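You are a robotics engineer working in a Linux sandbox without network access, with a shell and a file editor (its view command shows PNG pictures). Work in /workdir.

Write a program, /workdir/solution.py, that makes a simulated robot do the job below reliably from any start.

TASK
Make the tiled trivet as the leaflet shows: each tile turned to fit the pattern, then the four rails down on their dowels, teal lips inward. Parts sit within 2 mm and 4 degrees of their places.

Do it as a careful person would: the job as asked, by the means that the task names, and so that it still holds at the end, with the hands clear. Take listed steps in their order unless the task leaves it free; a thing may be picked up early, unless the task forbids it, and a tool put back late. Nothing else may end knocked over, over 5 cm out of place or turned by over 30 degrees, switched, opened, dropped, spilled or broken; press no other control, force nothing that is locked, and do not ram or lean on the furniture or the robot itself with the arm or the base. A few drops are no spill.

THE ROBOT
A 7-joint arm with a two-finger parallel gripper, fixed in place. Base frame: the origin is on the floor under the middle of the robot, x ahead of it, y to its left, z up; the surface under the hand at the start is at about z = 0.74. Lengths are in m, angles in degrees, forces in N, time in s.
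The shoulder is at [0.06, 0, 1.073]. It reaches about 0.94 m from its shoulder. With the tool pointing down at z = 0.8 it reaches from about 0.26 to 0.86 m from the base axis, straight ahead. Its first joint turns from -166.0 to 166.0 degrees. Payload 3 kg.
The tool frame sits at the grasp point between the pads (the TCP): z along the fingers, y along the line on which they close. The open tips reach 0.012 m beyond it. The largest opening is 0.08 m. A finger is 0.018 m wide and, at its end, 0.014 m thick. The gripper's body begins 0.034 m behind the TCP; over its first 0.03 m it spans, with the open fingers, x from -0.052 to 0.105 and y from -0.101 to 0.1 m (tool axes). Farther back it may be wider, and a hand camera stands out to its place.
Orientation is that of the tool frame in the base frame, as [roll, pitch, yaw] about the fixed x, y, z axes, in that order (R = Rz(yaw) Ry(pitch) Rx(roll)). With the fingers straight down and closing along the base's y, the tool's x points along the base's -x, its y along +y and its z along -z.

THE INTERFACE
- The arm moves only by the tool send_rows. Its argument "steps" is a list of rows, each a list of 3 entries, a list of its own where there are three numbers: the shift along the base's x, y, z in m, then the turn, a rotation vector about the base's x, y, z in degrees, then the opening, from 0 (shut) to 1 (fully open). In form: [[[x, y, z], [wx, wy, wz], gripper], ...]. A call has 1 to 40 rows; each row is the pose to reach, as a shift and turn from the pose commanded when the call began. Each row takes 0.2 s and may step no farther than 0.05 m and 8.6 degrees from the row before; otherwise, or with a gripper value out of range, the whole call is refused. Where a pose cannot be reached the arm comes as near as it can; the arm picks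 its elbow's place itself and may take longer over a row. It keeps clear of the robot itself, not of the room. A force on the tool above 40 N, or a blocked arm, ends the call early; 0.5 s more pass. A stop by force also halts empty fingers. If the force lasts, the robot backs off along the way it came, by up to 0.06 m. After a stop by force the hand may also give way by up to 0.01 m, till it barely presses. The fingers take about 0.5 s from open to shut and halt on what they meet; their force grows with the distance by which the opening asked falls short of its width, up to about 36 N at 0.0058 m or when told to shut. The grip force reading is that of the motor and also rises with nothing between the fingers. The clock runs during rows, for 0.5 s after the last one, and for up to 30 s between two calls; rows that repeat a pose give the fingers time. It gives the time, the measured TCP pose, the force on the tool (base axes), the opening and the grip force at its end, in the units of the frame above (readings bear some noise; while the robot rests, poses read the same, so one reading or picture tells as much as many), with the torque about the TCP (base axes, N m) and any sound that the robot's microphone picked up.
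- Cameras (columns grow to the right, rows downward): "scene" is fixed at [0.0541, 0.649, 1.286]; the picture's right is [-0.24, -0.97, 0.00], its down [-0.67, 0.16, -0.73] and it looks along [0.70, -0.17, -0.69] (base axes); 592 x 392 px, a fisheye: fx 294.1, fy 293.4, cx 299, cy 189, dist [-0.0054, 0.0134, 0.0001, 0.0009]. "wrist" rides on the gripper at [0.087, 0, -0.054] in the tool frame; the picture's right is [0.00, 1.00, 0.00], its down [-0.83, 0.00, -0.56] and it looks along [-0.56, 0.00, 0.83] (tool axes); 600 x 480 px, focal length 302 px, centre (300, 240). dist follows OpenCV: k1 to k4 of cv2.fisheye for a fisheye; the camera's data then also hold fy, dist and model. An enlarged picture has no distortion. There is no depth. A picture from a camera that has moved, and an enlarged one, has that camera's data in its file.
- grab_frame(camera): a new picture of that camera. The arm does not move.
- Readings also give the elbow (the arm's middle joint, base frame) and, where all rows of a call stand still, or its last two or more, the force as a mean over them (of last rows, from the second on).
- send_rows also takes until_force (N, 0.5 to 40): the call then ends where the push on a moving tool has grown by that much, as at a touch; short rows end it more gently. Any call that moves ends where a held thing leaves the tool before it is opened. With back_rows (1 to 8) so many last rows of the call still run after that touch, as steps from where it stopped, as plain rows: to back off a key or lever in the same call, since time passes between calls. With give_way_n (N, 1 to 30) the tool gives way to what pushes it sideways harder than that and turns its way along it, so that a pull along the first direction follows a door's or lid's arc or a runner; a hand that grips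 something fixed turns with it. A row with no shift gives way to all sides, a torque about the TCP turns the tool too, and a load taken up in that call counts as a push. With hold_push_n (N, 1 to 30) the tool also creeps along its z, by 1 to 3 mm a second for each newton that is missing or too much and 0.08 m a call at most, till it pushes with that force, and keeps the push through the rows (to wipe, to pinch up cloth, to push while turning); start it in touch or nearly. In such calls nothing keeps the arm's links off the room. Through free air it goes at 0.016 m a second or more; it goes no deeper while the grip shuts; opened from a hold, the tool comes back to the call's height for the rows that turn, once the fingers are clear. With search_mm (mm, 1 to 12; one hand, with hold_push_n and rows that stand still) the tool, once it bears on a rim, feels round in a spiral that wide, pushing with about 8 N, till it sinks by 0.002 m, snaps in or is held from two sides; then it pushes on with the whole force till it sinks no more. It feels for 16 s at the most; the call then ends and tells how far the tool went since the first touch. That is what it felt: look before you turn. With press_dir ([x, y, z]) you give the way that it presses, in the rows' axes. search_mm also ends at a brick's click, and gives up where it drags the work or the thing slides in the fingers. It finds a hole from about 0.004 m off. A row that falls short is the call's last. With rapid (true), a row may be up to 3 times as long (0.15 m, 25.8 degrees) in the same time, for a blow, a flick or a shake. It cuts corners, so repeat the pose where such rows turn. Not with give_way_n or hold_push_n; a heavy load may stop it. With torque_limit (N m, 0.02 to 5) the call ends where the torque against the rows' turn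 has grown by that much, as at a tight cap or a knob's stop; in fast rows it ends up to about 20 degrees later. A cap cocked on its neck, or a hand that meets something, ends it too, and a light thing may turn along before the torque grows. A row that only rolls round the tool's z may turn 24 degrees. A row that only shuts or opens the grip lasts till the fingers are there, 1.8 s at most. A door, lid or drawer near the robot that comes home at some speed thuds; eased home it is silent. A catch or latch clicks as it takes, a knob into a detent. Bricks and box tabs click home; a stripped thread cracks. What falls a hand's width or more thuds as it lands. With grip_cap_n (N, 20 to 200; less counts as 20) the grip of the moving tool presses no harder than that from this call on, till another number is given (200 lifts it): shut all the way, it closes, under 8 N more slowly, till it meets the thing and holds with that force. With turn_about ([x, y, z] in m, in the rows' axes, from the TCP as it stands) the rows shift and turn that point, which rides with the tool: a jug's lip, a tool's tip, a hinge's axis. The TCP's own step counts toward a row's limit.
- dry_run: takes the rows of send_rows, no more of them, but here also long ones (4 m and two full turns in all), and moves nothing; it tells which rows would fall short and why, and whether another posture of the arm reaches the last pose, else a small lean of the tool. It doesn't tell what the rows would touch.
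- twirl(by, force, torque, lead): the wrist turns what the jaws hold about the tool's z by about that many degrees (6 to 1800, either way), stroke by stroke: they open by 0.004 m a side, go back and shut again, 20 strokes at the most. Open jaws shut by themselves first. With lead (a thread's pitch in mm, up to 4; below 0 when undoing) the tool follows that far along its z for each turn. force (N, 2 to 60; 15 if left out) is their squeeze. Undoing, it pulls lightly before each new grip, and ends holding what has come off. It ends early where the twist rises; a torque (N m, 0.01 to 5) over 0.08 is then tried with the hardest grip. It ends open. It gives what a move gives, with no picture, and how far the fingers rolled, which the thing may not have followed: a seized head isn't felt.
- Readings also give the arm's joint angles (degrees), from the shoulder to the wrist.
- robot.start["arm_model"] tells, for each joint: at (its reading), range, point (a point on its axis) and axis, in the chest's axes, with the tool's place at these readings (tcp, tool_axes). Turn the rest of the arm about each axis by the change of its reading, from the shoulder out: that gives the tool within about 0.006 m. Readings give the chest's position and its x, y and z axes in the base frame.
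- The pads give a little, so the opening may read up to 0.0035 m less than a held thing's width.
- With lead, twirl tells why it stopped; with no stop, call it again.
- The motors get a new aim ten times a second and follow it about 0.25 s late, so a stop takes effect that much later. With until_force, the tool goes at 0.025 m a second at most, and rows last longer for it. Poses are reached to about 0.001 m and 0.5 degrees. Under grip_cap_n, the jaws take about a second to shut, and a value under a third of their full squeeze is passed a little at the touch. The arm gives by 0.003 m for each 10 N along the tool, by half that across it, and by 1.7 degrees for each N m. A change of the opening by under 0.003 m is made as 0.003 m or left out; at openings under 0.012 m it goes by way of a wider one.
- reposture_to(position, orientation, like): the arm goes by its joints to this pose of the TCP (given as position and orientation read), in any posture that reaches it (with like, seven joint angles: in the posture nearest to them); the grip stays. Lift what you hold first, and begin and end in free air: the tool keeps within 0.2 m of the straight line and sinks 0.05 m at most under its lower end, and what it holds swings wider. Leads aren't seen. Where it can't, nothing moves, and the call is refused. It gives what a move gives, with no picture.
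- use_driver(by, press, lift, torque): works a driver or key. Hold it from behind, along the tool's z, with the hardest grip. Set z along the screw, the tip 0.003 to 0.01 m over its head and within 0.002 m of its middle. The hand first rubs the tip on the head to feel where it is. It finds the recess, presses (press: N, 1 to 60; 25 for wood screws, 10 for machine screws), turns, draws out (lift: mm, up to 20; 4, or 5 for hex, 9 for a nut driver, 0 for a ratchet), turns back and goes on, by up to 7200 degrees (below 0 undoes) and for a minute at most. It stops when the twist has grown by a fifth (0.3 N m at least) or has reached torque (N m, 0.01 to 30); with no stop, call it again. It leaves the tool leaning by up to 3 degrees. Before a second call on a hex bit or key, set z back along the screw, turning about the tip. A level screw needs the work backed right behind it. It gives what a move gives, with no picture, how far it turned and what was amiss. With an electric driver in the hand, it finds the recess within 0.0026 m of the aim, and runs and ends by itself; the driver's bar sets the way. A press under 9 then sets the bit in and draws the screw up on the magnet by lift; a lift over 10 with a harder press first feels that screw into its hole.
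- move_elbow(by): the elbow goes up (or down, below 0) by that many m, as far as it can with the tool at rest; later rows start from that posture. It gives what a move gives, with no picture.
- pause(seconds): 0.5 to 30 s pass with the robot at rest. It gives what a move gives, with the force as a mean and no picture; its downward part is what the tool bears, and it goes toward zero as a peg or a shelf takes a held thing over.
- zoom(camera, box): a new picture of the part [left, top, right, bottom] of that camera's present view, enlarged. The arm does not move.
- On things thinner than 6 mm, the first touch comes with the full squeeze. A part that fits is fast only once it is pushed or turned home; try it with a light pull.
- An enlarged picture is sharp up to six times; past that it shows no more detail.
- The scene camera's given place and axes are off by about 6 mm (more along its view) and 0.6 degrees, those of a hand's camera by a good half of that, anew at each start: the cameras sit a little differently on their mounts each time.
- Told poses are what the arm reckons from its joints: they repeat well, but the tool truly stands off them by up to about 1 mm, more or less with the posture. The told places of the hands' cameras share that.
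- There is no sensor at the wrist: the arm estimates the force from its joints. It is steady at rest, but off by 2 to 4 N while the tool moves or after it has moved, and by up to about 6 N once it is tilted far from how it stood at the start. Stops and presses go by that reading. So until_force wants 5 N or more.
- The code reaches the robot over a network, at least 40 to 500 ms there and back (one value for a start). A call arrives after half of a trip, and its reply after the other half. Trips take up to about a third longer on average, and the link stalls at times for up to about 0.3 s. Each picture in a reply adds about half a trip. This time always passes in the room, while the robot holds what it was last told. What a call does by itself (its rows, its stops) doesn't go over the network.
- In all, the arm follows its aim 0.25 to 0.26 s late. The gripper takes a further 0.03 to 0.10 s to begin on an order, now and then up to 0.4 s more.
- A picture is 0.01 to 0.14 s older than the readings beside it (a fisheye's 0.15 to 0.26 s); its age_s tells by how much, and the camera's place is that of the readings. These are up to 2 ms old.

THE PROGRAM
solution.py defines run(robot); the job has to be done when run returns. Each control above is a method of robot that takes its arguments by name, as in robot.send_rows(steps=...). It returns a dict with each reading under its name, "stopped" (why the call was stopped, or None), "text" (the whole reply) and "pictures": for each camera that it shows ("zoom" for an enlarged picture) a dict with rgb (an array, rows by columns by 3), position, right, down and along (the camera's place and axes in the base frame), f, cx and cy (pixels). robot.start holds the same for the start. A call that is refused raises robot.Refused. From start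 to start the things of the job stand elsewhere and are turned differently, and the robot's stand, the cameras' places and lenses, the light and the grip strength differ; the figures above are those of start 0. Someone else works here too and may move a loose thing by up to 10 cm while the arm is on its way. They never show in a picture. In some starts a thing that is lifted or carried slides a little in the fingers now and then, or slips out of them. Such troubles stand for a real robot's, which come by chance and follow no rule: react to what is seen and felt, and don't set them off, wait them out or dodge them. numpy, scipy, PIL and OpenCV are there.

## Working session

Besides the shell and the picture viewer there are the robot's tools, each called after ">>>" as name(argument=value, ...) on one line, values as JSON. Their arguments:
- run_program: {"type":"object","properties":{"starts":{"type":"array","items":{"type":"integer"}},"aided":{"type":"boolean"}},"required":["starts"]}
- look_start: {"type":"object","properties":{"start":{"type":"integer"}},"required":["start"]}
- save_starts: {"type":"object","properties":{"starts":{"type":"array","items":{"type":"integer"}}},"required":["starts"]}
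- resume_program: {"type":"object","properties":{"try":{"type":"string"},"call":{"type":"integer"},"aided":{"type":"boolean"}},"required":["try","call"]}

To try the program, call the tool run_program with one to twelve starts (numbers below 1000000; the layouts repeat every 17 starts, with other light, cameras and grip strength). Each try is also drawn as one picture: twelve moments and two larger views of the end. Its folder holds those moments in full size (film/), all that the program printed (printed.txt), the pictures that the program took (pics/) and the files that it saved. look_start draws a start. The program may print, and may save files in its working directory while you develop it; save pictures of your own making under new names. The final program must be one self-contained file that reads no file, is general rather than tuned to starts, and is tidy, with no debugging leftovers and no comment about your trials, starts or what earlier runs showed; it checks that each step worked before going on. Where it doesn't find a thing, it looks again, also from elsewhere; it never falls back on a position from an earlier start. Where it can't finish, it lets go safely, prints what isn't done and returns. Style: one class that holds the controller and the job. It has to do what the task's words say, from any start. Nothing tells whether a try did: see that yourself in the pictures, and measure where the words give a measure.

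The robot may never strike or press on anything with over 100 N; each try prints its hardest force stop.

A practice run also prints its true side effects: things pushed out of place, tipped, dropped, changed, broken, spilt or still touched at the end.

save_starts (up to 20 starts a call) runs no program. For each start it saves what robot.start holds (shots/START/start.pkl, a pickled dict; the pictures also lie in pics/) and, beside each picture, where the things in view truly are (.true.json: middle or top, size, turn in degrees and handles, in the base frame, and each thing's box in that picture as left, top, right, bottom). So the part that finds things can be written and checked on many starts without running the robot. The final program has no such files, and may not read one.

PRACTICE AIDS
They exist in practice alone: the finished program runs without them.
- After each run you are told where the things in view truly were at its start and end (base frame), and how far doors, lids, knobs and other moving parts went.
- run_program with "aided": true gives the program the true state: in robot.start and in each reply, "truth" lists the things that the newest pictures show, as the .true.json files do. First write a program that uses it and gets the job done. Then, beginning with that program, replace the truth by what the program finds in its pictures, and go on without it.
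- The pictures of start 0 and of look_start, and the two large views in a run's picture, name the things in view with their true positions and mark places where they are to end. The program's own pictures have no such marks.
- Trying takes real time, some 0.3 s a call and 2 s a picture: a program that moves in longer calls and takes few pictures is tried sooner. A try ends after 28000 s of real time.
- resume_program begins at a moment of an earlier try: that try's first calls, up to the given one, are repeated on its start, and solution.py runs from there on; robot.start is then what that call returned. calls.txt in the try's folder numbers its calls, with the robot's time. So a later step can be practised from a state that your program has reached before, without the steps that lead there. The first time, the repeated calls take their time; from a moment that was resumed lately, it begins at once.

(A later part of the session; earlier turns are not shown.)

```bash
cd /workdir && sed -n 1,420p dev/05_job.py
```

```text
class TrivetMaker:
    """Drives the robot through the job. A step that doesn't work raises RuntimeError and is planned afresh."""

    def __init__(self, robot):
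        self.robot = robot
        self.troubles = RuntimeError, np.linalg.LinAlgError, robot.Refused
        self.arm = read_arm(robot.start)
        self.note(robot.start)
        self.camera_to_tool = np.linalg.inv(told_camera(robot.start["pictures"]["wrist"])) @ self.tool
        self.opening = FULL_OPENING
        self.mount = np.zeros(6)
        self.table = TABLE_HEIGHT
        self.board = None
        self.stand = None
        self.wide_views = []
        self.mats = []
        self.loose = []
        self.vacated = []
        self.failures = []
        self.held = None
        self.seats = [SimpleNamespace(kind=kind, place=place, taken=None, berth=0.5 * MM * (kind == "long rail"))
                      for kind, place in leaflet_steps()]

    # ------------------------------------------------------------ the job

    def make(self):
        try:
            self.survey()
            self.calibrate_camera()
            self.find_parts()
            self.complete([seat for seat in self.seats if seat.kind in TILES])
            self.complete(self.seats)
            print("The trivet is made.")
        except self.troubles as trouble:
            print(f"Stopped: {trouble}. Not in place:",
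                  ", ".join(seat.kind for seat in self.seats if seat.taken is None) or "nothing known")
        self.finish()

    def complete(self, seats):
        for _ in range(3):
            for seat in seats:
                self.fill(seat)
            if self.review():
                return
        raise RuntimeError("parts keep leaving their places")

    def fill(self, seat):
        setbacks = 0
        for _ in range(30):
            if seat.taken is not None or setbacks >= 15:
                break
            try:
                self.work_on(seat)
            except self.troubles as trouble:
                print(f"{seat.kind}: {trouble}")
                setbacks += 1
                self.recover()
        if seat.taken is None:
            raise RuntimeError(f"a {seat.kind} could not be put in its place")

    def work_on(self, seat):
        """Takes the next step toward filling a seat."""
        if self.held is None:
            stray = next((part for part in self.loose if self.nearly_in(seat, part)), None)
            if stray and (self.sits_well(seat, stray.T) or not self.plan_grasp(stray, seat)):
                self.loose = without(self.loose, [stray])
                self.opening = FULL_OPENING / 2
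                self.go(raised(self.fingertip_pose(stray.T[:3, 3]), HOVER))
                self.check_seat(seat)
                return
            plan = self.choose(seat)
            if plan is None:
                self.drag(self.wanted(seat)[0])
                return
            self.take(plan, seat)
        self.held.tries_left -= 1
        if self.held.tries_left < 0:
            self.failures.append(self.board @ seat.place @ self.held.grip)
            self.set_aside()
        elif self.held.kind == seat.kind and not self.lying_in(seat) and self.plan_release(self.held.grip, seat):
            self.put(seat)
        else:
            self.set_aside()

    def recover(self):
        """Gets the hand free of the table and looks for whatever has gone astray."""
        try:
            if self.held is not None and not self.gripping():
                self.held = None
                self.set_fingers(FULL_OPENING)
            self.rise()
            if self.held is None:
                self.search(self.tool[:3, 3])
        except self.troubles as trouble:
            print(f"While recovering: {trouble}")

    def finish(self):
        """Lets go of what is held and takes the hand away."""
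        if self.held is not None and self.gripping():
            try:
                self.set_aside()
            except self.troubles:
                self.feel_down(raised(self.tool, -self.headroom(self.tool) - BOARD_THICK - CARRY_HEIGHT))
                self.release()
        self.held = None
        self.follow(glide(self.tool, self.lifted(self.tool, 0.1)))
        self.set_fingers(FULL_OPENING)

    # ------------------------------------------------------------ moving

    def note(self, reading, expected=None):
        self.reading = reading
        T = pose(reading["position"])
        T[:3, :3] = Rotation.from_euler("xyz", reading["orientation"], degrees=True).as_matrix()
        self.note_pose(T, expected)

    def note_pose(self, T, expected):
        """The arm scatters a little about its aim, from which the next rows count; so small misses count by half."""
        self.tool = self.aim = T
        if expected is not None and near(T, expected, 1.2 * MM, 0.8):
            self.aim = moved_to(turned(turn_between(T, expected) / 2) @ T, (T + expected)[:3, 3] / 2)

    def follow(self, poses, **options):
        """Sends the tool through the poses; False if it was stopped or fell short."""
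        while poses:
            turns = np.array([turn_between(self.aim, T) for T in poses[:39]])
            count = int(np.cumprod(np.linalg.norm(turns, axis=1) < 165).sum())
            rows = [[(T[:3, 3] - self.aim[:3, 3]).tolist(), turn.tolist(), self.opening / FULL_OPENING]
                    for T, turn in zip(poses[:count], turns)]
            end, poses = poses[count - 1], poses[count:]
            self.note(self.robot.send_rows(steps=rows + rows[-1:], **options), end)
            if self.reading["stopped"] or not near(self.tool, end, 0.008, 1.0 if poses else 3.0):
                return False
        return True

    def check_load(self):
        if self.held is not None and not self.gripping():
            raise RuntimeError(f"the {self.held.kind} slipped out of the fingers")

    def require(self, arrived):
        self.check_load()
        if not arrived:
            raise RuntimeError(f"the arm didn't get through ({self.reading['stopped'] or 'it fell short'})")

    def go(self, goal, planned=None):
        """Takes the tool to a goal, from where the arm can move straight on into the planned posture."""
        planned = planned or self.best_posture(goal)
        if planned is None:
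            raise RuntimeError("a place is out of reach")
        now = self.posture()
        wanted = np.clip(min(self.room(now), self.room(planned)) - 3 * MM, 0.0, 0.02)
        for way in self.ways_to(goal):
            postures = postures_along(self.arm, now, way + glide(goal, planned.tool))
            if (postures and self.strain(postures[-1]) < self.strain(planned) + 1
                    and all(self.room(posture) > wanted for posture in postures)):
                if self.follow(way) or self.reading["stopped"]:
                    return self.require(not self.reading["stopped"])
                break
        return self.go_by_joints(goal, planned, wanted)

    def go_by_joints(self, goal, planned, wanted):
        """Lifts the hand, turns the joints to the planned posture above the goal, and comes down to it."""
        for extra in (0.03, 0.08, 0.16, 0.3):
            self.rise(extra)
            above = self.lifted(goal, extra)
            ascent = postures_along(self.arm, planned, glide(planned.tool, above))
            if not ascent:
                continue
            start, end = self.posture().joints, ascent[-1].joints
            sweep = [posture_at(self.arm, joints) for joints in np.linspace(start, end, 41)]
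            if all(self.room(posture) > wanted and self.headroom(posture.tool) > 0 for posture in sweep):
                for joints in np.linspace(start, end, int(np.abs(end - start).max() / 80) + 2)[1:-1]:
                    self.reposture(posture_at(self.arm, joints).tool, joints)
                self.reposture(above, end)
                return self.require(near(above, goal, MM, 1) or self.follow(glide(self.tool, goal, 0.02)))
        raise RuntimeError("there is no free way to go")

    def reposture(self, T, like):
        angles = Rotation.from_matrix(T[:3, :3]).as_euler("xyz", degrees=True)
        self.note(self.robot.reposture_to(position=T[:3, 3].tolist(), orientation=angles.tolist(), like=like.tolist()))
        self.require(not self.reading["stopped"])

    def withdraw(self, goal):
        """A straight move away from the work, which may fall short."""
        self.require(self.follow(glide(self.tool, goal, 0.02)) or not self.reading["stopped"])

    def rise(self, extra=0.0):
        T = self.lifted(self.tool, extra)
        if T[2, 3] > self.tool[2, 3] + MM:
            self.withdraw(T)

    def settle(self, goal, within=0.4 * MM):
        """A short straight move, repeated until the arm reads the goal."""
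        for _ in range(3):
            if near(self.aim, goal, within, 0.3):
                return
            self.require(self.follow(glide(self.tool, goal, 0.015)))

    def feel_down(self, goal, force=TOUCH_FORCE):
        """Moves slowly toward the goal until the tool meets something; gives the way that was left."""
        self.follow(glide(self.tool, goal, 2 * MM), until_force=force)
        return self.tool[2, 3] - goal[2, 3]

    def set_fingers(self, opening):
        self.opening = min(opening, FULL_OPENING)
        self.note(self.robot.send_rows(steps=[[[0, 0, 0], [0, 0, 0], self.opening / FULL_OPENING]]), self.aim)

    def gripping(self):
        return self.reading["grip_width"] > 6 * MM

    def release(self):
        self.set_fingers(self.reading["grip_width"] + 2 * FINGER_ROOM)
        self.held = None

    def posture(self):
        return posture_at(self.arm, np.array(self.reading["joint angles"]))

    def azimuth(self, position):
        return bearing(position - self.arm.shoulder)

    def spin_to(self, goal):
        """The turn about the vertical that takes the tool to the goal within the range of the last joint."""
        middle = self.arm.limits[6].mean()
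        roll = middle + wrap(self.azimuth(goal[:3, 3]) - yaw_of(goal) - middle) - self.reading["joint angles"][6]
        rough = self.azimuth(goal[:3, 3]) - self.azimuth(self.tool[:3, 3]) - roll
        return rough + wrap(yaw_of(goal) - yaw_of(self.tool) - rough)

    def hand_points(self):
        """The hand and what it holds, in the tool's frame."""
        points = [body_points(), *finger_points(round(self.reading["grip_width"], 3))]
        if self.held is not None:
            points.append(carry(np.linalg.inv(self.held.grip), part_points(self.held.kind)))
        return np.vstack(points)

    def headroom(self, T):
        """How much higher the hand and its load are than they must be to pass over everything on the table."""
        return carry(T, self.hand_points())[:, 2].min() - self.table - BOARD_THICK - CARRY_HEIGHT

    def lifted(self, T, extra=0.0):
        return raised(T, max(0.0, extra - self.headroom(T)))

    def arm_room(self, posture):
        return clearance(link_balls(self.arm, posture), self.leaflet_blocks()) - LINK_RADIUS

    def room(self, posture):
        """How far the arm, the hand and its load keep from the leaflet."""
        return min(self.arm_room(posture), clearance(carry(posture.tool, self.hand_points()), self.leaflet_blocks()))

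    def ways_to(self, goal):
        """Ways to the goal, the plainest first: up, across with the turn made on the way or at one end, down."""
        spin = self.spin_to(goal)
        hubs = [None] if self.board is None else [None, self.board[:3, 3]]
        for extra, hub, early in product((0.0, 0.05), hubs, (None, True, False)):
            start, end = self.lifted(self.tool, extra), self.lifted(goal, extra)
            if hub is not None:
                position = np.array([hub[0], hub[1], max(start[2, 3], end[2, 3])])
            else:
                position = {None: (start + end)[:3, 3] / 2, True: start[:3, 3], False: end[:3, 3]}[early]
            if early is None:
                turning = glide(start, end, np.inf, spin)
                halfway = moved_to(turning[(len(turning) - 1) // 2], position)
                done = spin * ((len(turning) - 1) // 2 + 1) / len(turning)
            else:
                halfway, done = moved_to(end if early else start, position), spin * early
            across = glide(start, halfway, spin=done) + glide(halfway, end, spin=spin - done)
            way = glide(self.tool, start, 0.02) + [self.lifted(T) for T in across] + glide(end, goal, 0.02)
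            yield [T for before, T in zip([self.tool] + way, way) if not near(before, T, 0.05 * MM, 0.01)] or [goal]

    # ------------------------------------------------------------ what stands where

    def leaflet_blocks(self):
        if self.stand is None:
            return []
        return [block(sheet_of(self.stand), (-0.05, -SHEET_WIDTH / 2, 0), (0, SHEET_WIDTH / 2, SHEET_LENGTH)),
                block(self.stand, (-STAND_DEPTH, -SHEET_WIDTH / 2, 0), (0, SHEET_WIDTH / 2, 0.008))]

    def seated(self):
        return [SimpleNamespace(kind=seat.kind, T=self.board @ seat.taken, doubt=0.0)
                for seat in self.seats if seat.taken is not None]

    def blocks(self, around, apart=None):
        """The solid things within a hand's span of a pose."""
        dowels = [seat.place @ pose((side * RAILS[seat.kind].hole, 0, -RAIL_THICK))
                  for seat in self.seats if seat.kind in RAILS for side in (-1, 1)]
        berth = DOWEL_RADIUS + MM
        things = [block(self.board @ T, (-berth, -berth, 0), (berth, berth, DOWEL_HEIGHT + 3 * MM)) for T in dowels]
        things += [block(part.T, *part_box(part.kind)) for part in self.loose + self.seated() if part is not apart]
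        things += [block(self.board, (*-BOARD_HALF, -BOARD_THICK), (*BOARD_HALF, 0)),
                   block(self.board, (-2 * PITCH, -1.5 * PITCH, 0), (2 * PITCH, 1.5 * PITCH, RIB_HEIGHT)),
                   block(pose(self.table * UP), (-2, -2, -1), (2, 2, 0))]
        return [body for body in things if clearance(around[None, :3, 3], [body]) < 0.16] + self.leaflet_blocks()

    def lying_over(self, kind, T, depth):
        """The loose parts that reach into the shaft over a part's outline, which begins so deep under its top."""
        low, high = part_box(kind)
        shaft = [block(T, (*low[:2] + MM, -depth), (*high[:2] - MM, 0.05))]
        return [part for part in self.loose if part.T is not T and clearance(solid(part), shaft) < 0]

    def lying_in(self, seat):
        return self.lying_over(seat.kind, self.board @ seat.place, TILE_THICK - MM)

    def missing(self):
        """The kinds of which fewer lie about than are still needed."""
        have = [part.kind for part in self.loose + [self.held] if part is not None]
        need = [seat.kind for seat in self.seats if seat.taken is None]
        return {kind for kind in need if have.count(kind) < need.count(kind)}

    # ------------------------------------------------------------ looking

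    def look(self):
        view = make_view(self.robot.grab_frame(camera="wrist")["pictures"]["wrist"], self.mount)
        self.note_pose(view.told @ self.camera_to_tool, self.aim)
        for points in finger_points(round(self.reading["grip_width"], 3)):
            hide(view, carry(self.tool, points))
        return self.past_leaflet(view)

    def past_leaflet(self, view):
        return view if self.stand is None else behind(view, [carry(self.stand, face) for face in stand_faces()])

    def glances(self):
        """A view from where the hand is, then views with the hand turned, for glaze can mirror a lamp."""
        yield self.look()
        here = self.lifted(self.tool, 0.01)
        for yaw, tilt in ((35, 0), (-35, 0), (0, 20), (0, -15)):
            T = moved_to(pose(yaw=yaw) @ here @ turned((0, tilt, 0)), here[:3, 3])
            if self.comfortable(T):
                self.go(self.lifted(T))
                yield self.look()

    def comfortable(self, T):
        posture = posture_for(self.arm, T)
        return posture is not None and posture.spare > 10 and posture.stretch < 0.708 and self.room(posture) > 0.02

    def views_of(self, target, distance, count, tilts=(15, 0, 30, -15)):
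        """Views of a point from up to so many sides."""
        options = [viewpoint(target, distance, self.azimuth(target) + yaw, tilt)
                   for yaw in range(-90, 181, 45) for tilt in tilts]
        options = [T for T in options if self.comfortable(T)
                   and clearance(np.linspace(target, carry(T, CAMERA_PLACE), 12)[2:], self.leaflet_blocks()) > 0]
        for _ in range(count):
            if not options:
                return
            T = min(options, key=lambda T: abs(self.spin_to(T)) + abs(slope_of(T) - tilts[0]))
            self.go(T)
            yield self.look()
            options = [other for other in options if abs(wrap(yaw_of(other) - yaw_of(T))) > 60]

    def wide_view(self, azimuth, radius=0.40):
        self.go(hand((*(self.arm.shoulder[:2] + polar(radius, azimuth)), self.table + 0.51), azimuth, 12))
        return self.look()

    def survey(self):
        """Finds the board and the leaflet from high up."""
        self.require(self.follow(glide(self.tool, raised(self.tool, self.table + 0.51 - self.tool[2, 3]))))
        side = 1 if self.azimuth(self.tool[:3, 3]) > 0 else -1
        boards = []
        for azimuths, radius in (((45, 0, -45), 0.4), ((-90, -22, 22, 90), 0.5)):
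            views = [self.wide_view(side * azimuth, radius) for azimuth in azimuths]
            self.wide_views += views
            boards += filter(None, (find_bare_board(view, self.table + BOARD_THICK) for view in views))
            if boards:
                self.board = max(boards, key=lambda seen: seen.support * seen.share).T
                self.stand = find_stand(self.wide_views, self.board)
                if self.stand is not None:
                    return
        if not boards:
            raise RuntimeError("the board is nowhere to be seen")

    def calibrate_camera(self):
        """Learns how the camera sits from views of the board, and its height over the fingertips from a touch."""
        self.opening = 0.0
        for _ in range(3):
            if not self.find_board():
                continue
            middle = self.board[:3, 3]
            views = [*self.views_of(middle, 0.24, 4, (0,)), *self.views_of(middle, 0.16, 2, (0,))]
            result = calibrate(views, self.board)
            if result:
                break
        else:
            raise RuntimeError("the board could not be measured")
        self.mount, board = result
        self.board = board
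        self.table = board[2, 3] - BOARD_THICK
        for x in (-0.5, 0.5, -1.5):
            touch = hand(carry(board, (x * PITCH, 0, TIP)), yaw_of(self.tool))
            self.go(raised(touch, 0.02))
            error = self.feel_down(raised(touch, -0.016)) - 0.016
            self.follow(glide(self.tool, raised(touch, 0.03)))
            if abs(error) < 0.014:
                self.mount[:3] += (touch @ np.linalg.inv(self.camera_to_tool))[2, :3] * error
                self.board = raised(board, error)
                self.table += error
                return
        raise RuntimeError("the board is not where the camera shows it")

    def find_parts(self):
        for view in self.wide_views:
            view.camera = view.told @ twist(self.mount)
        if self.stand is not None:
            self.stand = fit_stand(self.wide_views, pose((*self.stand[:2, 3], self.table), yaw_of(self.stand))).T
        for view in self.wide_views:
            self.take_stock(self.past_leaflet(view), self.board[:3, 3], 0.7)
        for kinds in (RAILS, TILES):
            places = [part.T[:3, 3] for part in self.loose if part.kind in kinds]
            if places:
                middle = (np.min(places, axis=0) + np.max(places, axis=0)) / 2
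                for view in self.views_of(middle, 0.3, 1):
                    self.take_stock(view, middle, 0.3)
        self.search(self.tool[:3, 3])
        self.outline_mats()

    def outline_mats(self):
        """The mats show too faintly to be fitted; they are taken to reach a little past the parts that lie on them."""
        for kinds in (TILES, RAILS):
            points = [solid(part) for part in self.loose if part.kind in kinds and self.lies_on_mat(part)]
            if points:
                middle, size, yaw = cv2.minAreaRect(np.vstack(points)[:, :2].astype(np.float32))
                half = np.array(size) / 2 + 0.012
                self.mats.append(block(pose((*middle, self.table), yaw), (*-half, 0), (*half, MAT_THICK)))
```

```bash
cd /workdir && sed -n 421,900p dev/05_job.py
```

```text
    def lies_on_mat(self, part):
        return slope_of(part.T) == 0 and abs(solid(part)[:, 2].min() - self.table - MAT_THICK) < 4 * MM

    def search(self, around):
        """Looks for missing parts: near a place first, then all over the table."""
        if not self.missing():
            return
        self.opening = 0.0
        around = np.array([around[0], around[1], self.table + 0.02])
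        wide = (self.wide_view(self.azimuth(self.board[:3, 3]) + turn, 0.5) for turn in (-40, 0, 40))
        for views, reach in ((self.views_of(around, 0.3, 2), 0.3), (self.views_of(self.board[:3, 3], 0.3, 2), 0.3),
                             (wide, 0.7)):
            for view in views:
                self.measure_board(view)
                self.take_stock(view, None, reach)
                if not self.missing():
                    return

    def take_stock(self, view, around, reach, height=None):
        """Brings the list of loose parts up to date from a view, and gives those that the view shows.

        With no place to look around, the whole view is searched, for tipped parts too.
        """
        height = self.table + 0.022 if height is None else height
        sightings = [fit_part(view, part.kind, part.T) for part in self.loose
                     if np.linalg.norm(part.T[:3, 3] - view.camera[:3, 3]) < 2.5 * reach]
        astray = self.missing() if around is None else set()
        sightings += find_tiles(view, height, around, reach, not astray.isdisjoint(TILES))
        sightings += find_rails(view, height, around, max(reach, 0.2), not astray.isdisjoint(RAILS))
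        shown = []
        for part in sorted(filter(None, sightings), key=lambda part: part.doubt / part.score ** 3):
            if any(same_part(part, other) for other in shown + self.seated()):
                continue
            if slope_of(part.T) < 1.5 + part.doubt / (0.8 * MM):
                part.T = levelled(part.T)
            twins = [other for other in without(self.loose, shown) if same_part(part, other)]
            known = next((twin for twin in twins if twin.kind == part.kind), part)
            if part.doubt < 2 * known.doubt or not near(part.T, known.T, 2 * MM + 2 * part.doubt, 4 + part.doubt / MM):
                vars(known).update(vars(part))
            self.loose = without(self.loose, twins) + [known]
            shown.append(known)
        return shown

    def board_models(self, view, board):
        """The edges of the board that the seated parts leave in sight; then these with the seated parts' edges."""
        filled = [seat for seat in self.seats if seat.taken is not None]
        cover = behind(view, [carry(board @ seat.taken, part_points(seat.kind) * 1.03) for seat in filled])
        bare = edges("board")[in_sight(cover, carry(board, edges("board")[:, :3]))]
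        yield bare
        if filled:
            yield np.vstack([bare] + [moved_edges(edges(seat.kind)[::4], seat.taken) for seat in filled])

    def fit_board(self, view, start):
        """The board's pose if it lies about at start, else None."""
        for windows in ((2.5, 1.5, 1, 0.7), (8, 5, 3, 2, 1, 0.7)):
            for model in self.board_models(view, start):
                seen = fit(view, model, start, (0.02, 0.02, 0.7 * MM), (0.01, 0.01, 5), windows)
                if seen.score > 0.62 and seen.support > 0.4 and seen.share * len(model) > 50 and seen.doubt < 0.7 * MM:
                    return levelled(seen.T)
        return None

    def measure_board(self, view):
        board = self.fit_board(view, self.board)
        self.board = self.board if board is None else board
        return board is not None

    def find_board(self):
        """Looks for the board around its last place."""
        for distance in (0.28, 0.42):
            for view in map(self.past_load, self.views_of(self.board[:3, 3], distance, 3)):
                filled = [seat for seat in self.seats if seat.taken is not None]
                if filled:
                    tiles = find_tiles(view, self.board[2, 3] + TILE_THICK, self.board[:3, 3], 0.25)
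                    guesses = [tile.T @ np.linalg.inv(seat.taken) for tile in tiles for seat in filled
                               if tile.kind == seat.kind and abs(tile.T[2, 3] - self.board[2, 3] - TILE_THICK) < 5 * MM]
                    guesses = [pose((*T[:2, 3], self.board[2, 3]), yaw_of(T)) for T in guesses]
                    guesses = sorted(guesses, key=lambda T: abs(wrap(yaw_of(T) - yaw_of(self.board))))
                    board = next((T for T in (self.fit_board(view, T) for T in guesses) if T is not None), None)
                else:
                    seen = find_bare_board(view, self.board[2, 3])
                    board = None if seen is None else seen.T
                if board is not None:
                    self.board = board
                    self.loose = [part for part in self.loose
                                  if not any(same_part(part, other) for other in self.seated())]
                    return True
        return False

    # ------------------------------------------------------------ planning

    def strain(self, posture):
        """How hard a posture is on the arm: for being near the leaflet, the end of its reach or a joint's limit."""
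        if posture is None or posture.spare < 8 or abs(posture.swivel) > 65:
            return np.inf
        room = self.arm_room(posture)
        if room < 3 * MM:
            return np.inf
        return (8 * shortfall(room, 0.03) + 4 * shortfall(LONGEST_STRETCH - posture.stretch, 0.012)
                + 3 * shortfall(posture.spare, 20) + (posture.swivel / 35) ** 2)

    def best_posture(self, T):
        """The posture that holds the tool at T with least strain, or None."""
        best = posture_for(self.arm, T)
        if best is not None and self.strain(best) > 1:
            best = min((posture_for(self.arm, T, swing) for swing in range(-90, 91, 5)), key=self.strain)
        return best if np.isfinite(self.strain(best)) else None

    def plan_grasp(self, part, seat, limit=np.inf, releases=None):
        """The best grasp of a part, for a seat if it can go there straight away; None if none costs under limit."""
        if self.lying_over(part.kind, part.T, 0.0):
            return None
        releases = {} if releases is None else releases
        blocks, best = self.blocks(part.T, part), None
        opening = width_of(part.kind) + 2 * FINGER_ROOM
        fingers = np.vstack(finger_points(opening))
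        for way, (cost, grip) in enumerate(grips(part.kind)):
            if cost >= limit:
                break
            T = part.T @ grip
            cost += abs(self.spin_to(T)) / 200
            ends = T, self.board @ seat.place @ grip
            cost += 5 * sum(near(failure, end, 0.012, 15) for failure, end in product(self.failures, ends))
            if cost >= limit or posture_for(self.arm, T) is None:
                continue
            finger_room, body_room = clearance(carry(T, fingers), blocks), clearance(carry(T, body_points()), blocks)
            if finger_room < 0.8 * MM or body_room < 3 * MM:
                continue
            cost += 3 * shortfall(finger_room, 2.5 * MM) + 3 * shortfall(body_room, 0.015)
            cost += 6 * (clearance(carry(T, fingers), self.mats) < 0.5 * MM)
            posture = self.best_posture(T) if cost < limit else None
            cost += self.strain(posture)
            if cost < limit and part.kind == seat.kind:
                if way not in releases:
                    releases[way] = self.plan_release(grip, seat, part)
                cost += releases[way].cost if releases[way] else 10
            if cost < limit:
                limit = cost
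                best = SimpleNamespace(cost=cost, part=part, grip=grip, T=T, opening=opening, posture=posture)
        return best

    def plan_release(self, grip, seat, part=None):
        """Where to let go of a part over its seat, the hand leaning a little if the seat is far; None if nowhere."""
        target = self.board @ seat.place
        blocks, best = self.blocks(target, part), None
        fingers = np.vstack(finger_points(width_of(seat.kind) + 2 * FINGER_ROOM))
        foot = pose(part_box(seat.kind)[0][2] * UP, 90 * round(yaw_of(grip) / 90))
        for lean in (0, 2, -2, 4, -4, 6, -6):
            if best and best.cost <= abs(lean) / 2 + 1:
                break
            T = target @ foot @ turned((lean, 0, 0)) @ np.linalg.inv(foot) @ grip
            close = [body for body in blocks if clearance(carry(T, fingers), [body]) < 2 * MM]
            drop = next((drop for drop in np.arange(LEAST_DROP, GREATEST_DROP + 0.1 * MM, 0.5 * MM)
                         if clearance(carry(raised(T, drop), fingers), close) > 0.7 * MM), None)
            if drop is None or clearance(carry(raised(T, drop), body_points()), blocks) < 4 * MM:
                continue
            posture = self.best_posture(raised(T, drop))
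            cost = self.strain(posture) + abs(lean) / 2 + (drop / (4 * MM)) ** 2
            if cost < (best.cost if best else np.inf):
                best = SimpleNamespace(cost=cost, T=raised(T, drop), drop=drop, posture=posture)
        return best

    def best_grasp(self, parts, seat):
        best, releases = None, {}
        for part in sorted(parts, key=lambda part: gap(part.T, self.board)):
            best = self.plan_grasp(part, seat, best.cost if best else np.inf, releases) or best
            if best and self.lies_on_board(best.part):
                break
        return best

    def lies_on_board(self, part):
        return (np.abs(carry(np.linalg.inv(self.board), part.T[:3, 3])[:2]) < BOARD_HALF + 0.015).all()

    def wanted(self, seat):
        """The parts that lie in a seat's way, else those that are meant for it."""
        parts = self.lying_in(seat) or [part for part in self.loose if part.kind == seat.kind]
        if not parts:
            raise RuntimeError("none is to be seen")
        return parts

    def choose(self, seat):
        """The grasp to make next, of a wanted part or of what hems it in; None if there is none."""
        plan = self.best_grasp(self.wanted(seat), seat)
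        if plan is None:
            place = self.wanted(seat)[0].T[:3, 3]
            for view in self.views_of(place, 0.2, 2):
                self.take_stock(view, place, 0.15)
            parts = self.wanted(seat)
            bodies = [block(part.T, *part_box(part.kind)) for part in parts]
            neighbours = [part for part in without(self.loose, parts) if clearance(solid(part), bodies) < 0.03]
            plan = self.best_grasp(parts, seat) or self.best_grasp(neighbours, seat)
        return plan

    # ------------------------------------------------------------ handling

    def find_again(self, part):
        """Measures a loose part from close by; False, and it is forgotten, if it isn't there."""
        for view in islice(self.glances(), 3):
            if any(other is part for other in self.take_stock(view, part.T[:3, 3], 0.1, part.T[2, 3])):
                return True
        self.loose = without(self.loose, [part])
        return False

    def take(self, plan, seat):
        """Looks at a part once more from just above it, and picks it up."""
        part = plan.part
        for attempt in range(4):
            self.opening = plan.opening
            self.go(raised(plan.T, HOVER), plan.posture)
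            if attempt:
                self.take_stock(self.look(), part.T[:3, 3], 0.1, part.T[2, 3])
            elif not self.find_again(part):
                raise RuntimeError(f"a {part.kind} is no longer where it was")
            plan = self.plan_grasp(part, seat)
            if plan is None:
                raise RuntimeError(f"a {part.kind} lies too awkwardly to be gripped")
            if near(self.tool, raised(plan.T, HOVER), 0.03, 12):
                break
        else:
            raise RuntimeError(f"a {part.kind} doesn't lie still")
        above = pose(part.T[:3, 2] * 0.012) @ plan.T
        self.require(self.follow(glide(self.tool, raised(above, 0.008), 0.02) + [above]))
        self.settle(above, 1.2 * MM)
        self.failures += [plan.T, plan.T @ turned((0, 0, 180))]
        if self.feel_down(plan.T) > 1.5 * MM:
            raise RuntimeError(f"a finger met something beside a {part.kind}")
        self.settle(plan.T, 0.8 * MM)
        self.set_fingers(0.0)
        if abs(self.reading["grip_width"] + MM - width_of(part.kind)) > 2.5 * MM:
            self.set_fingers(plan.opening + 2 * FINGER_ROOM)
            raise RuntimeError(f"the fingers didn't close squarely on a {part.kind}")
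        del self.failures[-2:]
        self.held = SimpleNamespace(kind=part.kind, grip=np.linalg.inv(part.T) @ self.tool, tries_left=3)
        self.loose = without(self.loose, [part])
        if self.lies_on_mat(part):
            self.vacated.append(part)

    def measure_grip(self, view):
        """Finds how the held part sits in the fingers; False if the view doesn't show it."""
        pads, fits = pose((0, 0, TIP - 3 * MM)), []
        for slide, pivot in product((0, 6 * MM, -6 * MM), (0, 5, -5, 11, -11)):
            slip = pads @ pose((slide, 0, 0)) @ turned((0, pivot, 0)) @ np.linalg.inv(pads)
            if not any(part.score > 0.85 for part in fits):
                fits += filter(None, [fit_part(view, self.held.kind, self.tool @ slip @ np.linalg.inv(self.held.grip))])
        if fits:
            self.held.grip = np.linalg.inv(max(fits, key=lambda part: part.score).T) @ self.tool
        return bool(fits)

    def past_load(self, view):
        if self.held is None:
            return view
        return behind(view, [carry(self.tool @ np.linalg.inv(self.held.grip), part_points(self.held.kind) * 1.04)])

    def line_up(self, seat):
        """Brings the held part just over its seat by sight; gives the release plan, or None if there is none."""
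        clear = RAIL_THICK + 2 * MM if seat.kind in RAILS else DOWEL_HEIGHT + MM
        plan = self.plan_release(self.held.grip, seat)
        self.go(self.lifted(plan.T), plan.posture)
        for attempt in range(5):
            gripped = placed = False
            for view in self.glances():
                gripped = self.measure_grip(view) or gripped
                view = self.past_load(view)
                placed = self.measure_board(view) or placed
                if gripped and placed:
                    break
            if not gripped or not (placed or self.find_board()):
                raise RuntimeError("the part in the fingers or the board can't be made out")
            if attempt == 0:
                self.take_stock(view, carry(self.board, seat.place[:3, 3]), 0.1, self.board[2, 3] + TILE_THICK)
            former, plan = plan, self.plan_release(self.held.grip, seat)
            if plan is None or self.lying_in(seat):
                return None
            over = raised(plan.T, clear - plan.drop)
            if near(self.tool, over, 1.5 * MM, 1.0):
                return plan
            if not near(self.tool, over, 0.02, 5):
                self.go(self.lifted(over), plan.posture)
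            self.settle(over, 0.6 * MM)
            if attempt and near(former.T, plan.T, 1.5 * MM, 1.0):
                return plan
        raise RuntimeError("the part doesn't come into line")

    def put(self, seat):
        """Lowers the held part into its seat and lets go."""
        plan = self.line_up(seat)
        if plan is None:
            return
        if seat.kind in RAILS:
            # A long rail passes the ends of the short ones a little outward, until the dowels guide it.
            way = pose(-seat.berth * (self.board @ seat.place)[:3, 1]) @ plan.T
            self.settle(raised(way, RAIL_THICK + 2 * MM - plan.drop))
            self.feel_down(raised(way, max(DOWEL_HEIGHT - 2 * MM - plan.drop, 0)))
            force, highest = DOWEL_FORCE, DOWEL_HEIGHT - 4 * MM
        else:
            self.settle(raised(plan.T, max(RIB_HEIGHT + 2 * MM - plan.drop, 0)))
            force, highest = TOUCH_FORCE, GREATEST_DROP + MM
        left = self.feel_down(plan.T, force) if self.tool[2, 3] > plan.T[2, 3] + 0.5 * MM else 0.0
        self.check_load()
        if left + plan.drop > highest:
            if seat.kind == "long rail":
                on_short_rail = left + plan.drop > DOWEL_HEIGHT + MM
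                seat.berth = np.clip(seat.berth + (0.5 if on_short_rail else -0.3) * MM, 0, 1.5 * MM)
            raise RuntimeError("the part met something on the way down")
        self.release()
        self.withdraw(raised(plan.T, HOVER))
        if seat.kind in RAILS:
            self.press(seat)
        self.check_seat(seat)

    def fingertip_pose(self, point):
        """The handiest pose in which the shut fingers touch a point from above."""
        options = []
        for yaw, tilt in product((yaw_of(self.tool), *range(0, 360, 30)), (0, 10, -10, 20)):
            T = hand(np.zeros(3), yaw, tilt)
            T = moved_to(T, point - carry(T, (-np.sign(tilt) * FINGER_HALF, 0, TIP)))
            if clearance(carry(T, body_points()), self.blocks(T)) > 0.01:
                cost = self.strain(posture_for(self.arm, T)) + abs(tilt) / 10 + abs(self.spin_to(T)) / 90
                options.append((cost, T))
        cost, T = min(options, key=lambda option: option[0], default=(np.inf, None))
        if np.isinf(cost):
            raise RuntimeError("a part is out of the fingertips' reach")
        return T

    def touch(self, T, force):
        """Comes down with shut fingers on what should lie at the fingertips of pose T."""
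        self.opening = 0.0
        self.go(raised(T, 0.012), self.best_posture(T))
        self.feel_down(raised(T, -7 * MM), force)

    def back_off(self):
        self.withdraw(raised(self.tool, HOVER))
        self.set_fingers(FULL_OPENING / 2)

    def press(self, seat):
        """Pushes a rail home."""
        self.touch(self.fingertip_pose(carry(self.board, seat.place[:3, 3])), PRESS_FORCE)
        self.back_off()

    def nudge(self, part, seat):
        """Slides a tile that rests on a rib or a neighbour into its pocket, under the fingertips."""
        target = self.board @ seat.place
        end = self.fingertip_pose(target[:3, 3])
        self.touch(part.T @ np.linalg.inv(target) @ end, TOUCH_FORCE)
        beyond = pose(unit((target - part.T)[:3, 3] * [1, 1, 0]) * MM)
        self.follow(glide(self.tool, beyond @ end, MM), hold_push_n=TOUCH_FORCE)
        self.back_off()

    def drag(self, part):
        """Draws a part that can't be gripped out into the open, under the fingertips."""
        def openness(shift):
            rooms = [min(clearance(solid(part) + share * shift, walls), 0.04) for share in (0.25, 0.5, 1)]
            return sum(rooms) - 0.3 * max(np.linalg.norm((part.T[:3, 3] + shift - self.arm.shoulder)[:2]), 0.7)

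        foot = solid(part)[:, 2].min() + 3 * MM
        walls = [body for body in self.blocks(part.T, part) + self.mats if carry(body.T, body.high)[2] > foot]
        shift = max((np.append(polar(0.04, angle), 0) for angle in range(0, 360, 20)), key=openness)
        self.touch(self.fingertip_pose(part.T[:3, 3]), TOUCH_FORCE)
        self.follow(glide(self.tool, pose(shift) @ self.tool, 2 * MM), hold_push_n=TOUCH_FORCE)
        self.back_off()
        self.loose = without(self.loose, [part])
        self.search(self.tool[:3, 3])

    def sits_well(self, seat, T):
        off = np.linalg.inv(self.board @ seat.place) @ T
        return max(np.linalg.norm(off[:2, 3]), abs(off[2, 3])) < 1.8 * MM and max(slope_of(off), abs(yaw_of(off))) < 2.2

    def nearly_in(self, seat, part):
        return part.kind == seat.kind and near(part.T, self.board @ seat.place, 0.012, 20)

    def look_at_seat(self, seat):
        """The part that lies in or on a seat and the view that shows it."""
        for view in self.glances():
            if self.measure_board(behind(view, [carry(self.board @ seat.place, part_points(seat.kind) * 1.1)])):
                part = fit_part(view, seat.kind, self.board @ seat.place)
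                if part is not None:
                    return part, view
        self.find_board()
        raise RuntimeError("it is not to be seen in its place")

    def check_seat(self, seat):
        """Takes a seat for filled if its part is seen to sit well, after a nudge or two if need be."""
        part, view = self.look_at_seat(seat)
        for _ in range(3):
            if self.sits_well(seat, part.T) or seat.kind in RAILS or not self.nearly_in(seat, part):
                break
            self.nudge(part, seat)
            part, view = self.look_at_seat(seat)
        if not self.sits_well(seat, part.T):
            self.loose.append(part)
            raise RuntimeError("it didn't settle into its place")
        flat = fit(view, edges(seat.kind), self.board @ seat.place, (3 * MM, 3 * MM, 0.1 * MM), (0.01, 0.01, 3),
                   (2.5, 1, 0.7))
        seat.taken = np.linalg.inv(self.board) @ flat.T
        print(f"{seat.kind}: in place")

    def review(self):
        """Looks over the seated parts once more; False if any has left its seat."""
        doubtful = [seat for seat in self.seats if seat.taken is not None]
        self.opening = 0.0
        for view in self.views_of(self.board[:3, 3], 0.24, 4, (30, 15)):
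            if self.measure_board(view) or self.find_board():
                parts = [fit_part(view, seat.kind, self.board @ seat.taken) for seat in doubtful]
                doubtful = [seat for seat, part in zip(doubtful, parts)
                            if part is None or not near(part.T, self.board @ seat.place, 4 * MM, 5)]
            if not doubtful:
                return True
        for seat in doubtful:
            seat.taken = None
        self.search(self.board[:3, 3])
        return False

    def is_bare_table(self, points):
        """Whether the wide views show nothing but the table's wood at these points."""
        def tints(view, places):
            columns, rows = project(view, places[in_sight(view, places)]).astype(int).T
            return view.rgb[rows, columns] / (view.rgb[rows, columns].sum(1, keepdims=True) + 1)

        ring = carry(self.board, [(*polar(0.19, angle), -BOARD_THICK) for angle in range(0, 360, 5)])
        wood = np.median(np.vstack([tints(view, ring) for view in self.wide_views]), axis=0)
        seen = [tints(view, points) for view in self.wide_views]
        return any(len(found) == len(points) and np.abs(found - wood).max() < 0.04 for found in seen)

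    def free_spot(self):
        """The tool pose that lays the held part flat where it is easy to grip."""
        kind, grip = self.held.kind, self.held.grip
        low, high = part_box(kind)
        spots = [pose((*(self.arm.shoulder[:2] + polar(radius, azimuth)), self.table - low[2]), yaw_of(self.board))
                 for radius in np.arange(0.33, 0.75, 0.035) for azimuth in range(-90, 120, 4)]
        options = [(spot @ pose(yaw=turn), False) for spot in spots for turn in range(0, 360, 90)]
        options += [(pose((*part.T[:2, 3], self.table + MAT_THICK - low[2]), yaw_of(part.T) + turn), True)
                    for part in self.vacated if np.array_equal(part_box(part.kind)[0], low)
                    for turn in range(0, 360, 90 if kind in TILES else 180)]
        options.sort(key=lambda option: gap(option[0], self.tool) / 0.15 + abs(self.spin_to(option[0] @ grip)) / 60)
        apron = lattice((*low[:2] - 0.025, low[2]), (*high[:2] + 0.025, low[2]), 0.02)
        for T, on_mat in options:
            if np.linalg.norm(T[:2, 3] - self.arm.shoulder[:2]) > 0.75 or not self.comfortable(T @ grip):
                continue
            blocks = self.blocks(T)
            if (clearance(carry(raised(T, 3 * MM), apron), blocks + ([] if on_mat else self.mats)) > MM
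                    and clearance(carry(T, apron), self.leaflet_blocks()) > 0.05
                    and clearance(carry(T @ grip, body_points()), blocks) > 4 * MM
                    and (on_mat or self.is_bare_table(carry(T, apron)))):
                return T @ grip
        raise RuntimeError(f"there is no room to lay a {kind} down")

    def set_aside(self):
        """Lays the held part down in the open, to be gripped anew."""
        for _ in range(3):
            T = self.free_spot()
            if near(self.tool, self.lifted(T), 0.01, 10):
                break
            self.go(self.lifted(T))
            view = self.look()
            self.measure_grip(view)
            self.take_stock(self.past_load(view), T[:3, 3], 0.1)
        self.require(self.follow(glide(self.tool, raised(T, 0.014), 0.02)))
        self.feel_down(raised(T, 0.5 * MM))
        self.check_load()
        part = SimpleNamespace(kind=self.held.kind, T=self.tool @ np.linalg.inv(self.held.grip), doubt=2 * MM)
        self.release()
        self.loose.append(part)
        self.withdraw(raised(T, HOVER))


def run(robot):
    TrivetMaker(robot).make()
```

```bash
cd /workdir && cat dev/inject2.py && cat dev/debug.py && cat dev/lib.py && cat tmp/ed.py && cat tmp/brief.sh && ls runs | tail -12
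```

```text
# ---- injected slips in mid-carry, development only
import random
RNG=random.Random();DROPS={};ARMED=[False];DRAGS=set(globals().get('DRAGSEATS',(3,9,13)))
_put=TrivetMaker.put
def put(s,seat):
    i=[q is seat for q in s.seats].index(True)
    if not DROPS: RNG.seed(int(s.board[0,3]*1e6))
    DROPS[i]=DROPS.get(i,0)+1;ARMED[0]=DROPS[i]<=(1 if i<12 else 2) and i>=globals().get('FIRSTDROP',0)
    try: _put(s,seat)
    finally: ARMED[0]=False
TrivetMaker.put=put
_ga=Spy.__getattr__
def ga(s,name):
    call=_ga(s,name)
    if name!='send_rows': return call
    def rows(**k):
        st=k['steps']
        if not(ARMED[0] and len(st)>=6 and st[0][2]==0): 
            s.last=call(**k);return s.last
        ARMED[0]=False;j=RNG.randint(2,len(st)-2);w=(s.last['grip_width']+.005)/.08
        log('INJECTED SLIP at row',j,'of',len(st))
        call(steps=[[a,b,0 if i<j else w] for i,(a,b,_) in enumerate(st[:j+2])])
        r=call(steps=[[[0,0,0],[0,0,0],0]]);r['stopped']='injected';return r
    return rows
Spy.__getattr__=ga
_choose=TrivetMaker.choose
def choose(s,seat):
    i=[q is seat for q in s.seats].index(True)
    if i in DRAGS: DRAGS.discard(i);log('INJECTED DRAG');return None
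    return _choose(s,seat)
TrivetMaker.choose=choose


# ---- development only
import time, pickle, traceback
np.set_printoptions(suppress=True, linewidth=200)
def desc(T):
    e=Rotation.from_matrix(T[:3,:3]).as_euler('xyz',degrees=True)
    return '(%.1f %.1f %.1f | %.1f %.1f %.2f)'%(*(T[:3,3]*1e3),*e)
def tdesc(T): return '(%.1f %.1f %.1f | y%.0f s%.0f)'%(*(T[:3,3]*1e3),yaw_of(T),slope_of(T))
LOG=open('log.txt','w');STATES=[]
def log(*a): print(*a,file=LOG,flush=True)
_print=print
def print(*a,**k):
    _print(*a,**k)
    if 'file' not in k: log('>>>',*a)
class Spy:
    def __init__(s,r): s.r=r;s.start=r.start;s.Refused=r.Refused;s.n=0
    def __getattr__(s,name):
        def call(**k):
            s.n+=1
            try: rep=getattr(s.r,name)(**k)
            except s.r.Refused as e: log('   #%d REFUSED'%s.n,name,e);raise
            extra=''
            if 'time' not in rep: log('   #%d %s'%(s.n,name));return rep
            if name=='send_rows': extra='n%d d%s w%s g%.2f %s'%(len(k['steps']),np.round(np.array(k['steps'][-1][0])*1e3,1),np.round(k['steps'][-1][1],1),k['steps'][-1][2],{a:b for a,b in k.items() if a!='steps'} or '')
            snd=[l for l in rep['text'].split('\n') if 'sound' in l or 'hear' in l or 'click' in l or 'thud' in l]
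            log('   #%d t%.0f %s %s -> %s q%s F%s w%.4f %s %s'%(s.n,rep['time'],name,extra,np.round(np.array(rep['position'])*1e3,1),np.round(rep['joint angles']).astype(int),rep['ft_force'],rep['grip_width'],(rep['stopped'] or '')[:110],snd or ''))
            return rep
        return call
def wrapm(name,after):
    f=getattr(TrivetMaker,name)
    def g(self,*a,**k):
        t=time.process_time();r=f(self,*a,**k);log(name,after(self,r,*a,**k),'cpu %.1f'%(time.process_time()-t));return r
    setattr(TrivetMaker,name,g)
def parts(s): return '; '.join('%s%s d%.2f'%(p.kind[:2],desc(p.T),p.doubt*1e3) for p in s.loose)
wrapm('survey',lambda s,r:(desc(s.board),s.stand is not None and desc(s.stand)))
wrapm('calibrate_camera',lambda s,r:(np.round(s.mount[:3]*1e3,2),np.round(np.degrees(s.mount[3:]),2),desc(s.board)))
wrapm('find_parts',lambda s,r:(s.stand is not None and desc(s.stand),parts(s),[(desc(m.T),m.high) for m in s.mats]))
wrapm('take_stock',lambda s,r,*a:(len(s.loose),len(r)))
wrapm('choose',lambda s,r,seat:r and (r.part.kind,desc(r.part.T),'grip',tdesc(r.grip),'cost %.1f q %s'%(r.cost,np.round(r.posture.joints))))
wrapm('take',lambda s,r,plan,seat:(desc(plan.part.T),'grip',desc(s.held.grip)))
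wrapm('measure_grip',lambda s,r,v:(r,desc(s.held.grip)))
wrapm('measure_board',lambda s,r,v:(r,desc(s.board)))
wrapm('sits_well',lambda s,r,seat,T:(r,desc(np.linalg.inv(s.board@seat.place)@T)))
wrapm('press',lambda s,r,*a:r)
wrapm('free_spot',lambda s,r:tdesc(r))
wrapm('review',lambda s,r:r)
wrapm('find_board',lambda s,r:(r,desc(s.board)))
_cal=calibrate
def calibrate(v,b):
    r=_cal(v,b);log('calibrate',r and (np.round(r[0][:3]*1e3,2),np.round(np.degrees(r[0][3:]),2),desc(r[1])));return r
_fit=fit
def fit(view,model,start,*a,**k):
    r=_fit(view,model,start,*a,**k)
    if len(a)>1 and a[0][2]==.7*MM: log('   boardfit score %.2f support %.2f n %d doubt %.2f'%(r.score,r.support,r.share*len(model),r.doubt*1e3))
    return r
_rel=TrivetMaker.release
def release(s):
    if s.board is not None:
        P=np.linalg.inv(s.board)@s.tool@np.linalg.inv(s.held.grip);seat=min(s.seats,key=lambda q:gap(q.place,P));log('release at',desc(np.linalg.inv(seat.place)@P))
    _rel(s)
TrivetMaker.release=release
_look=TrivetMaker.look
def look(s):
    v=_look(s);STATES.append(dict(n=s.robot.n,state=pickle.dumps({k:x for k,x in vars(s).items() if k not in('robot','wide_views','reading','troubles')}),reading={k:x for k,x in s.reading.items() if k!='pictures'}));return v
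TrivetMaker.look=look
_note=TrivetMaker.note
def note(s,reading,*a):
    _note(s,reading,*a)
    if getattr(s,'stand',None) is not None:
        p=s.posture();r=s.arm_room(p);h=clearance(carry(s.tool,s.hand_points()),s.leaflet_blocks())
        if min(r,h)<.025: log('   ROOM arm %.0f hand %.0f'%(r*1e3,h*1e3))
TrivetMaker.note=note
wrapm('go_by_joints',lambda s,r,g,p,w:(tdesc(g),np.round(p.joints),w))
wrapm('drag',lambda s,r,p:(desc(p.T),parts(s)))
wrapm('nudge',lambda s,r,*a:r)
def run(robot):
    m=TrivetMaker(Spy(robot))
    try: m.make()
    except Exception: log(traceback.format_exc());raise
    else:
        try:
            m.opening=FULL_OPENING
            for v in m.views_of(m.board[:3,3],0.36,1): pass
        except Exception: log(traceback.format_exc())
    finally: pickle.dump(STATES,open('states.pkl','wb'));log('cpu total',time.process_time())
import glob,pickle,json,time,sys
exec(''.join(open(f).read() for f in sorted(glob.glob('/workdir/dev/0[1-5]_*.py'))))
np.set_printoptions(suppress=True,linewidth=200)
def loadpic(f):
    p=json.load(open(f[:-4]+'.json')); p['rgb']=cv2.imread(f)[:,:,::-1].copy(); return p
def desc(T): 
    e=Rotation.from_matrix(T[:3,:3]).as_euler('xyz',degrees=True)
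    return '(%.1f %.1f %.1f) rp %.1f %.1f yaw %.2f'%(*(T[:3,3]*1e3),*e)
def draw(view,items,sc=1):
    im=view.rgb[:,:,::-1].clip(0,255).astype(np.uint8).copy();im[view.hidden>0]//=2
    im=cv2.resize(im,None,fx=sc,fy=sc,interpolation=cv2.INTER_CUBIC)
    for k,T in items:
        f=find_edges(view,edges(k) if isinstance(k,str) else k,T,.7*MM)
        for u,g in zip(project(view,carry(T,f.model[:,:3])),f.good): cv2.circle(im,tuple(np.round(((u+.5)*sc-.5)).astype(int)),0 if sc<2 else 1,(0,255,0) if g else (0,0,255),-1)
    return im
def toolof(st):
    T=pose(st['position']);T[:3,:3]=Rotation.from_euler('xyz',st['orientation'],degrees=True).as_matrix();return T
def fing(v,p):
    st=p['state'];T=toolof(st)
    for f in finger_points(round(st['grip_width'],3)): hide(v,carry(T,f))
    return v
def states(run):
    S=pickle.load(open('/workdir/runs/%s/states.pkl'%run,'rb'))
    return {s['n']:s for s in S}
def maker(run,n):
    s=states(run)[n];m=TrivetMaker.__new__(TrivetMaker);vars(m).update(pickle.loads(s['state']));m.reading=s['reading'];m.wide_views=[];m.aim=m.tool
    p=loadpic(picof(run,n))
    class R:
        def grab_frame(s,camera): return dict(pictures=dict(wrist=p))
    m.robot=R();return m,m.look()
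def picof(run,n):
    ns=list(states(run));fs=sorted(glob.glob('/workdir/runs/%s/pics/*_wrist.png'%run),key=lambda f:int(f.split('/')[-1].split('_')[0]))
    return fs[len(fs)-len(ns)+ns.index(n)]
def show(run,ns,cols=2,sc=1):
    import subprocess
    subprocess.run(['python','/workdir/tmp/mm.py','/workdir/tmp/o.png',str(cols),str(sc)]+[picof(run,n) for n in ns])
V='/workdir/dev/03_vision.py';J='/workdir/dev/05_job.py';H='/workdir/dev/01_head.py';M='/workdir/dev/02_models.py';P='/workdir/dev/04_plan.py';D='/workdir/dev/debug.py'
def sub(p,a,b,c=1):
    s=open(p).read();assert a in s,(p,a);assert c==0 or s.count(a)==1,('many',a);open(p,'w').write(s.replace(a,b))
def between(p,a,b,new):
    s=open(p).read();i=s.index(a);j=s.index(b,i+1);open(p,'w').write(s[:i]+new+s[j:])
#!/bin/bash
# brief log: tmp/brief.sh run
grep -v "^   #\|take_stock\|^find_parts" runs/$1/log.txt | sed "s/ cpu [0-9.]*$//" | cut -c1-${2:-170}
024_start64
024_start67
024_start70
025_start51
025_start56
026_start72
026_start73
026_start77
026_start80
027_start74
027_start78
027_start79
```

```bash
cd /workdir && grep -n -i "inject\|drop\|slipped" runs/027_start79/printed.txt | head -40; echo; grep -n -i "inject\|slipped" runs/027_start78/printed.txt | tail -8
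```

```text
1:yellow tile: the yellow tile slipped out of the fingers
3:yellow tile: the yellow tile slipped out of the fingers
5:green tile: the green tile slipped out of the fingers
7:green tile: the green tile slipped out of the fingers
9:green tile: the green tile slipped out of the fingers
11:green tile: the green tile slipped out of the fingers
13:green tile: the green tile slipped out of the fingers
15:green tile: the green tile slipped out of the fingers

20:blue tile: the blue tile slipped out of the fingers
22:blue tile: the blue tile slipped out of the fingers
24:short rail: the short rail slipped out of the fingers
25:short rail: the short rail slipped out of the fingers
27:short rail: the short rail slipped out of the fingers
28:short rail: the short rail slipped out of the fingers
30:long rail: the long rail slipped out of the fingers
31:long rail: the long rail slipped out of the fingers
```

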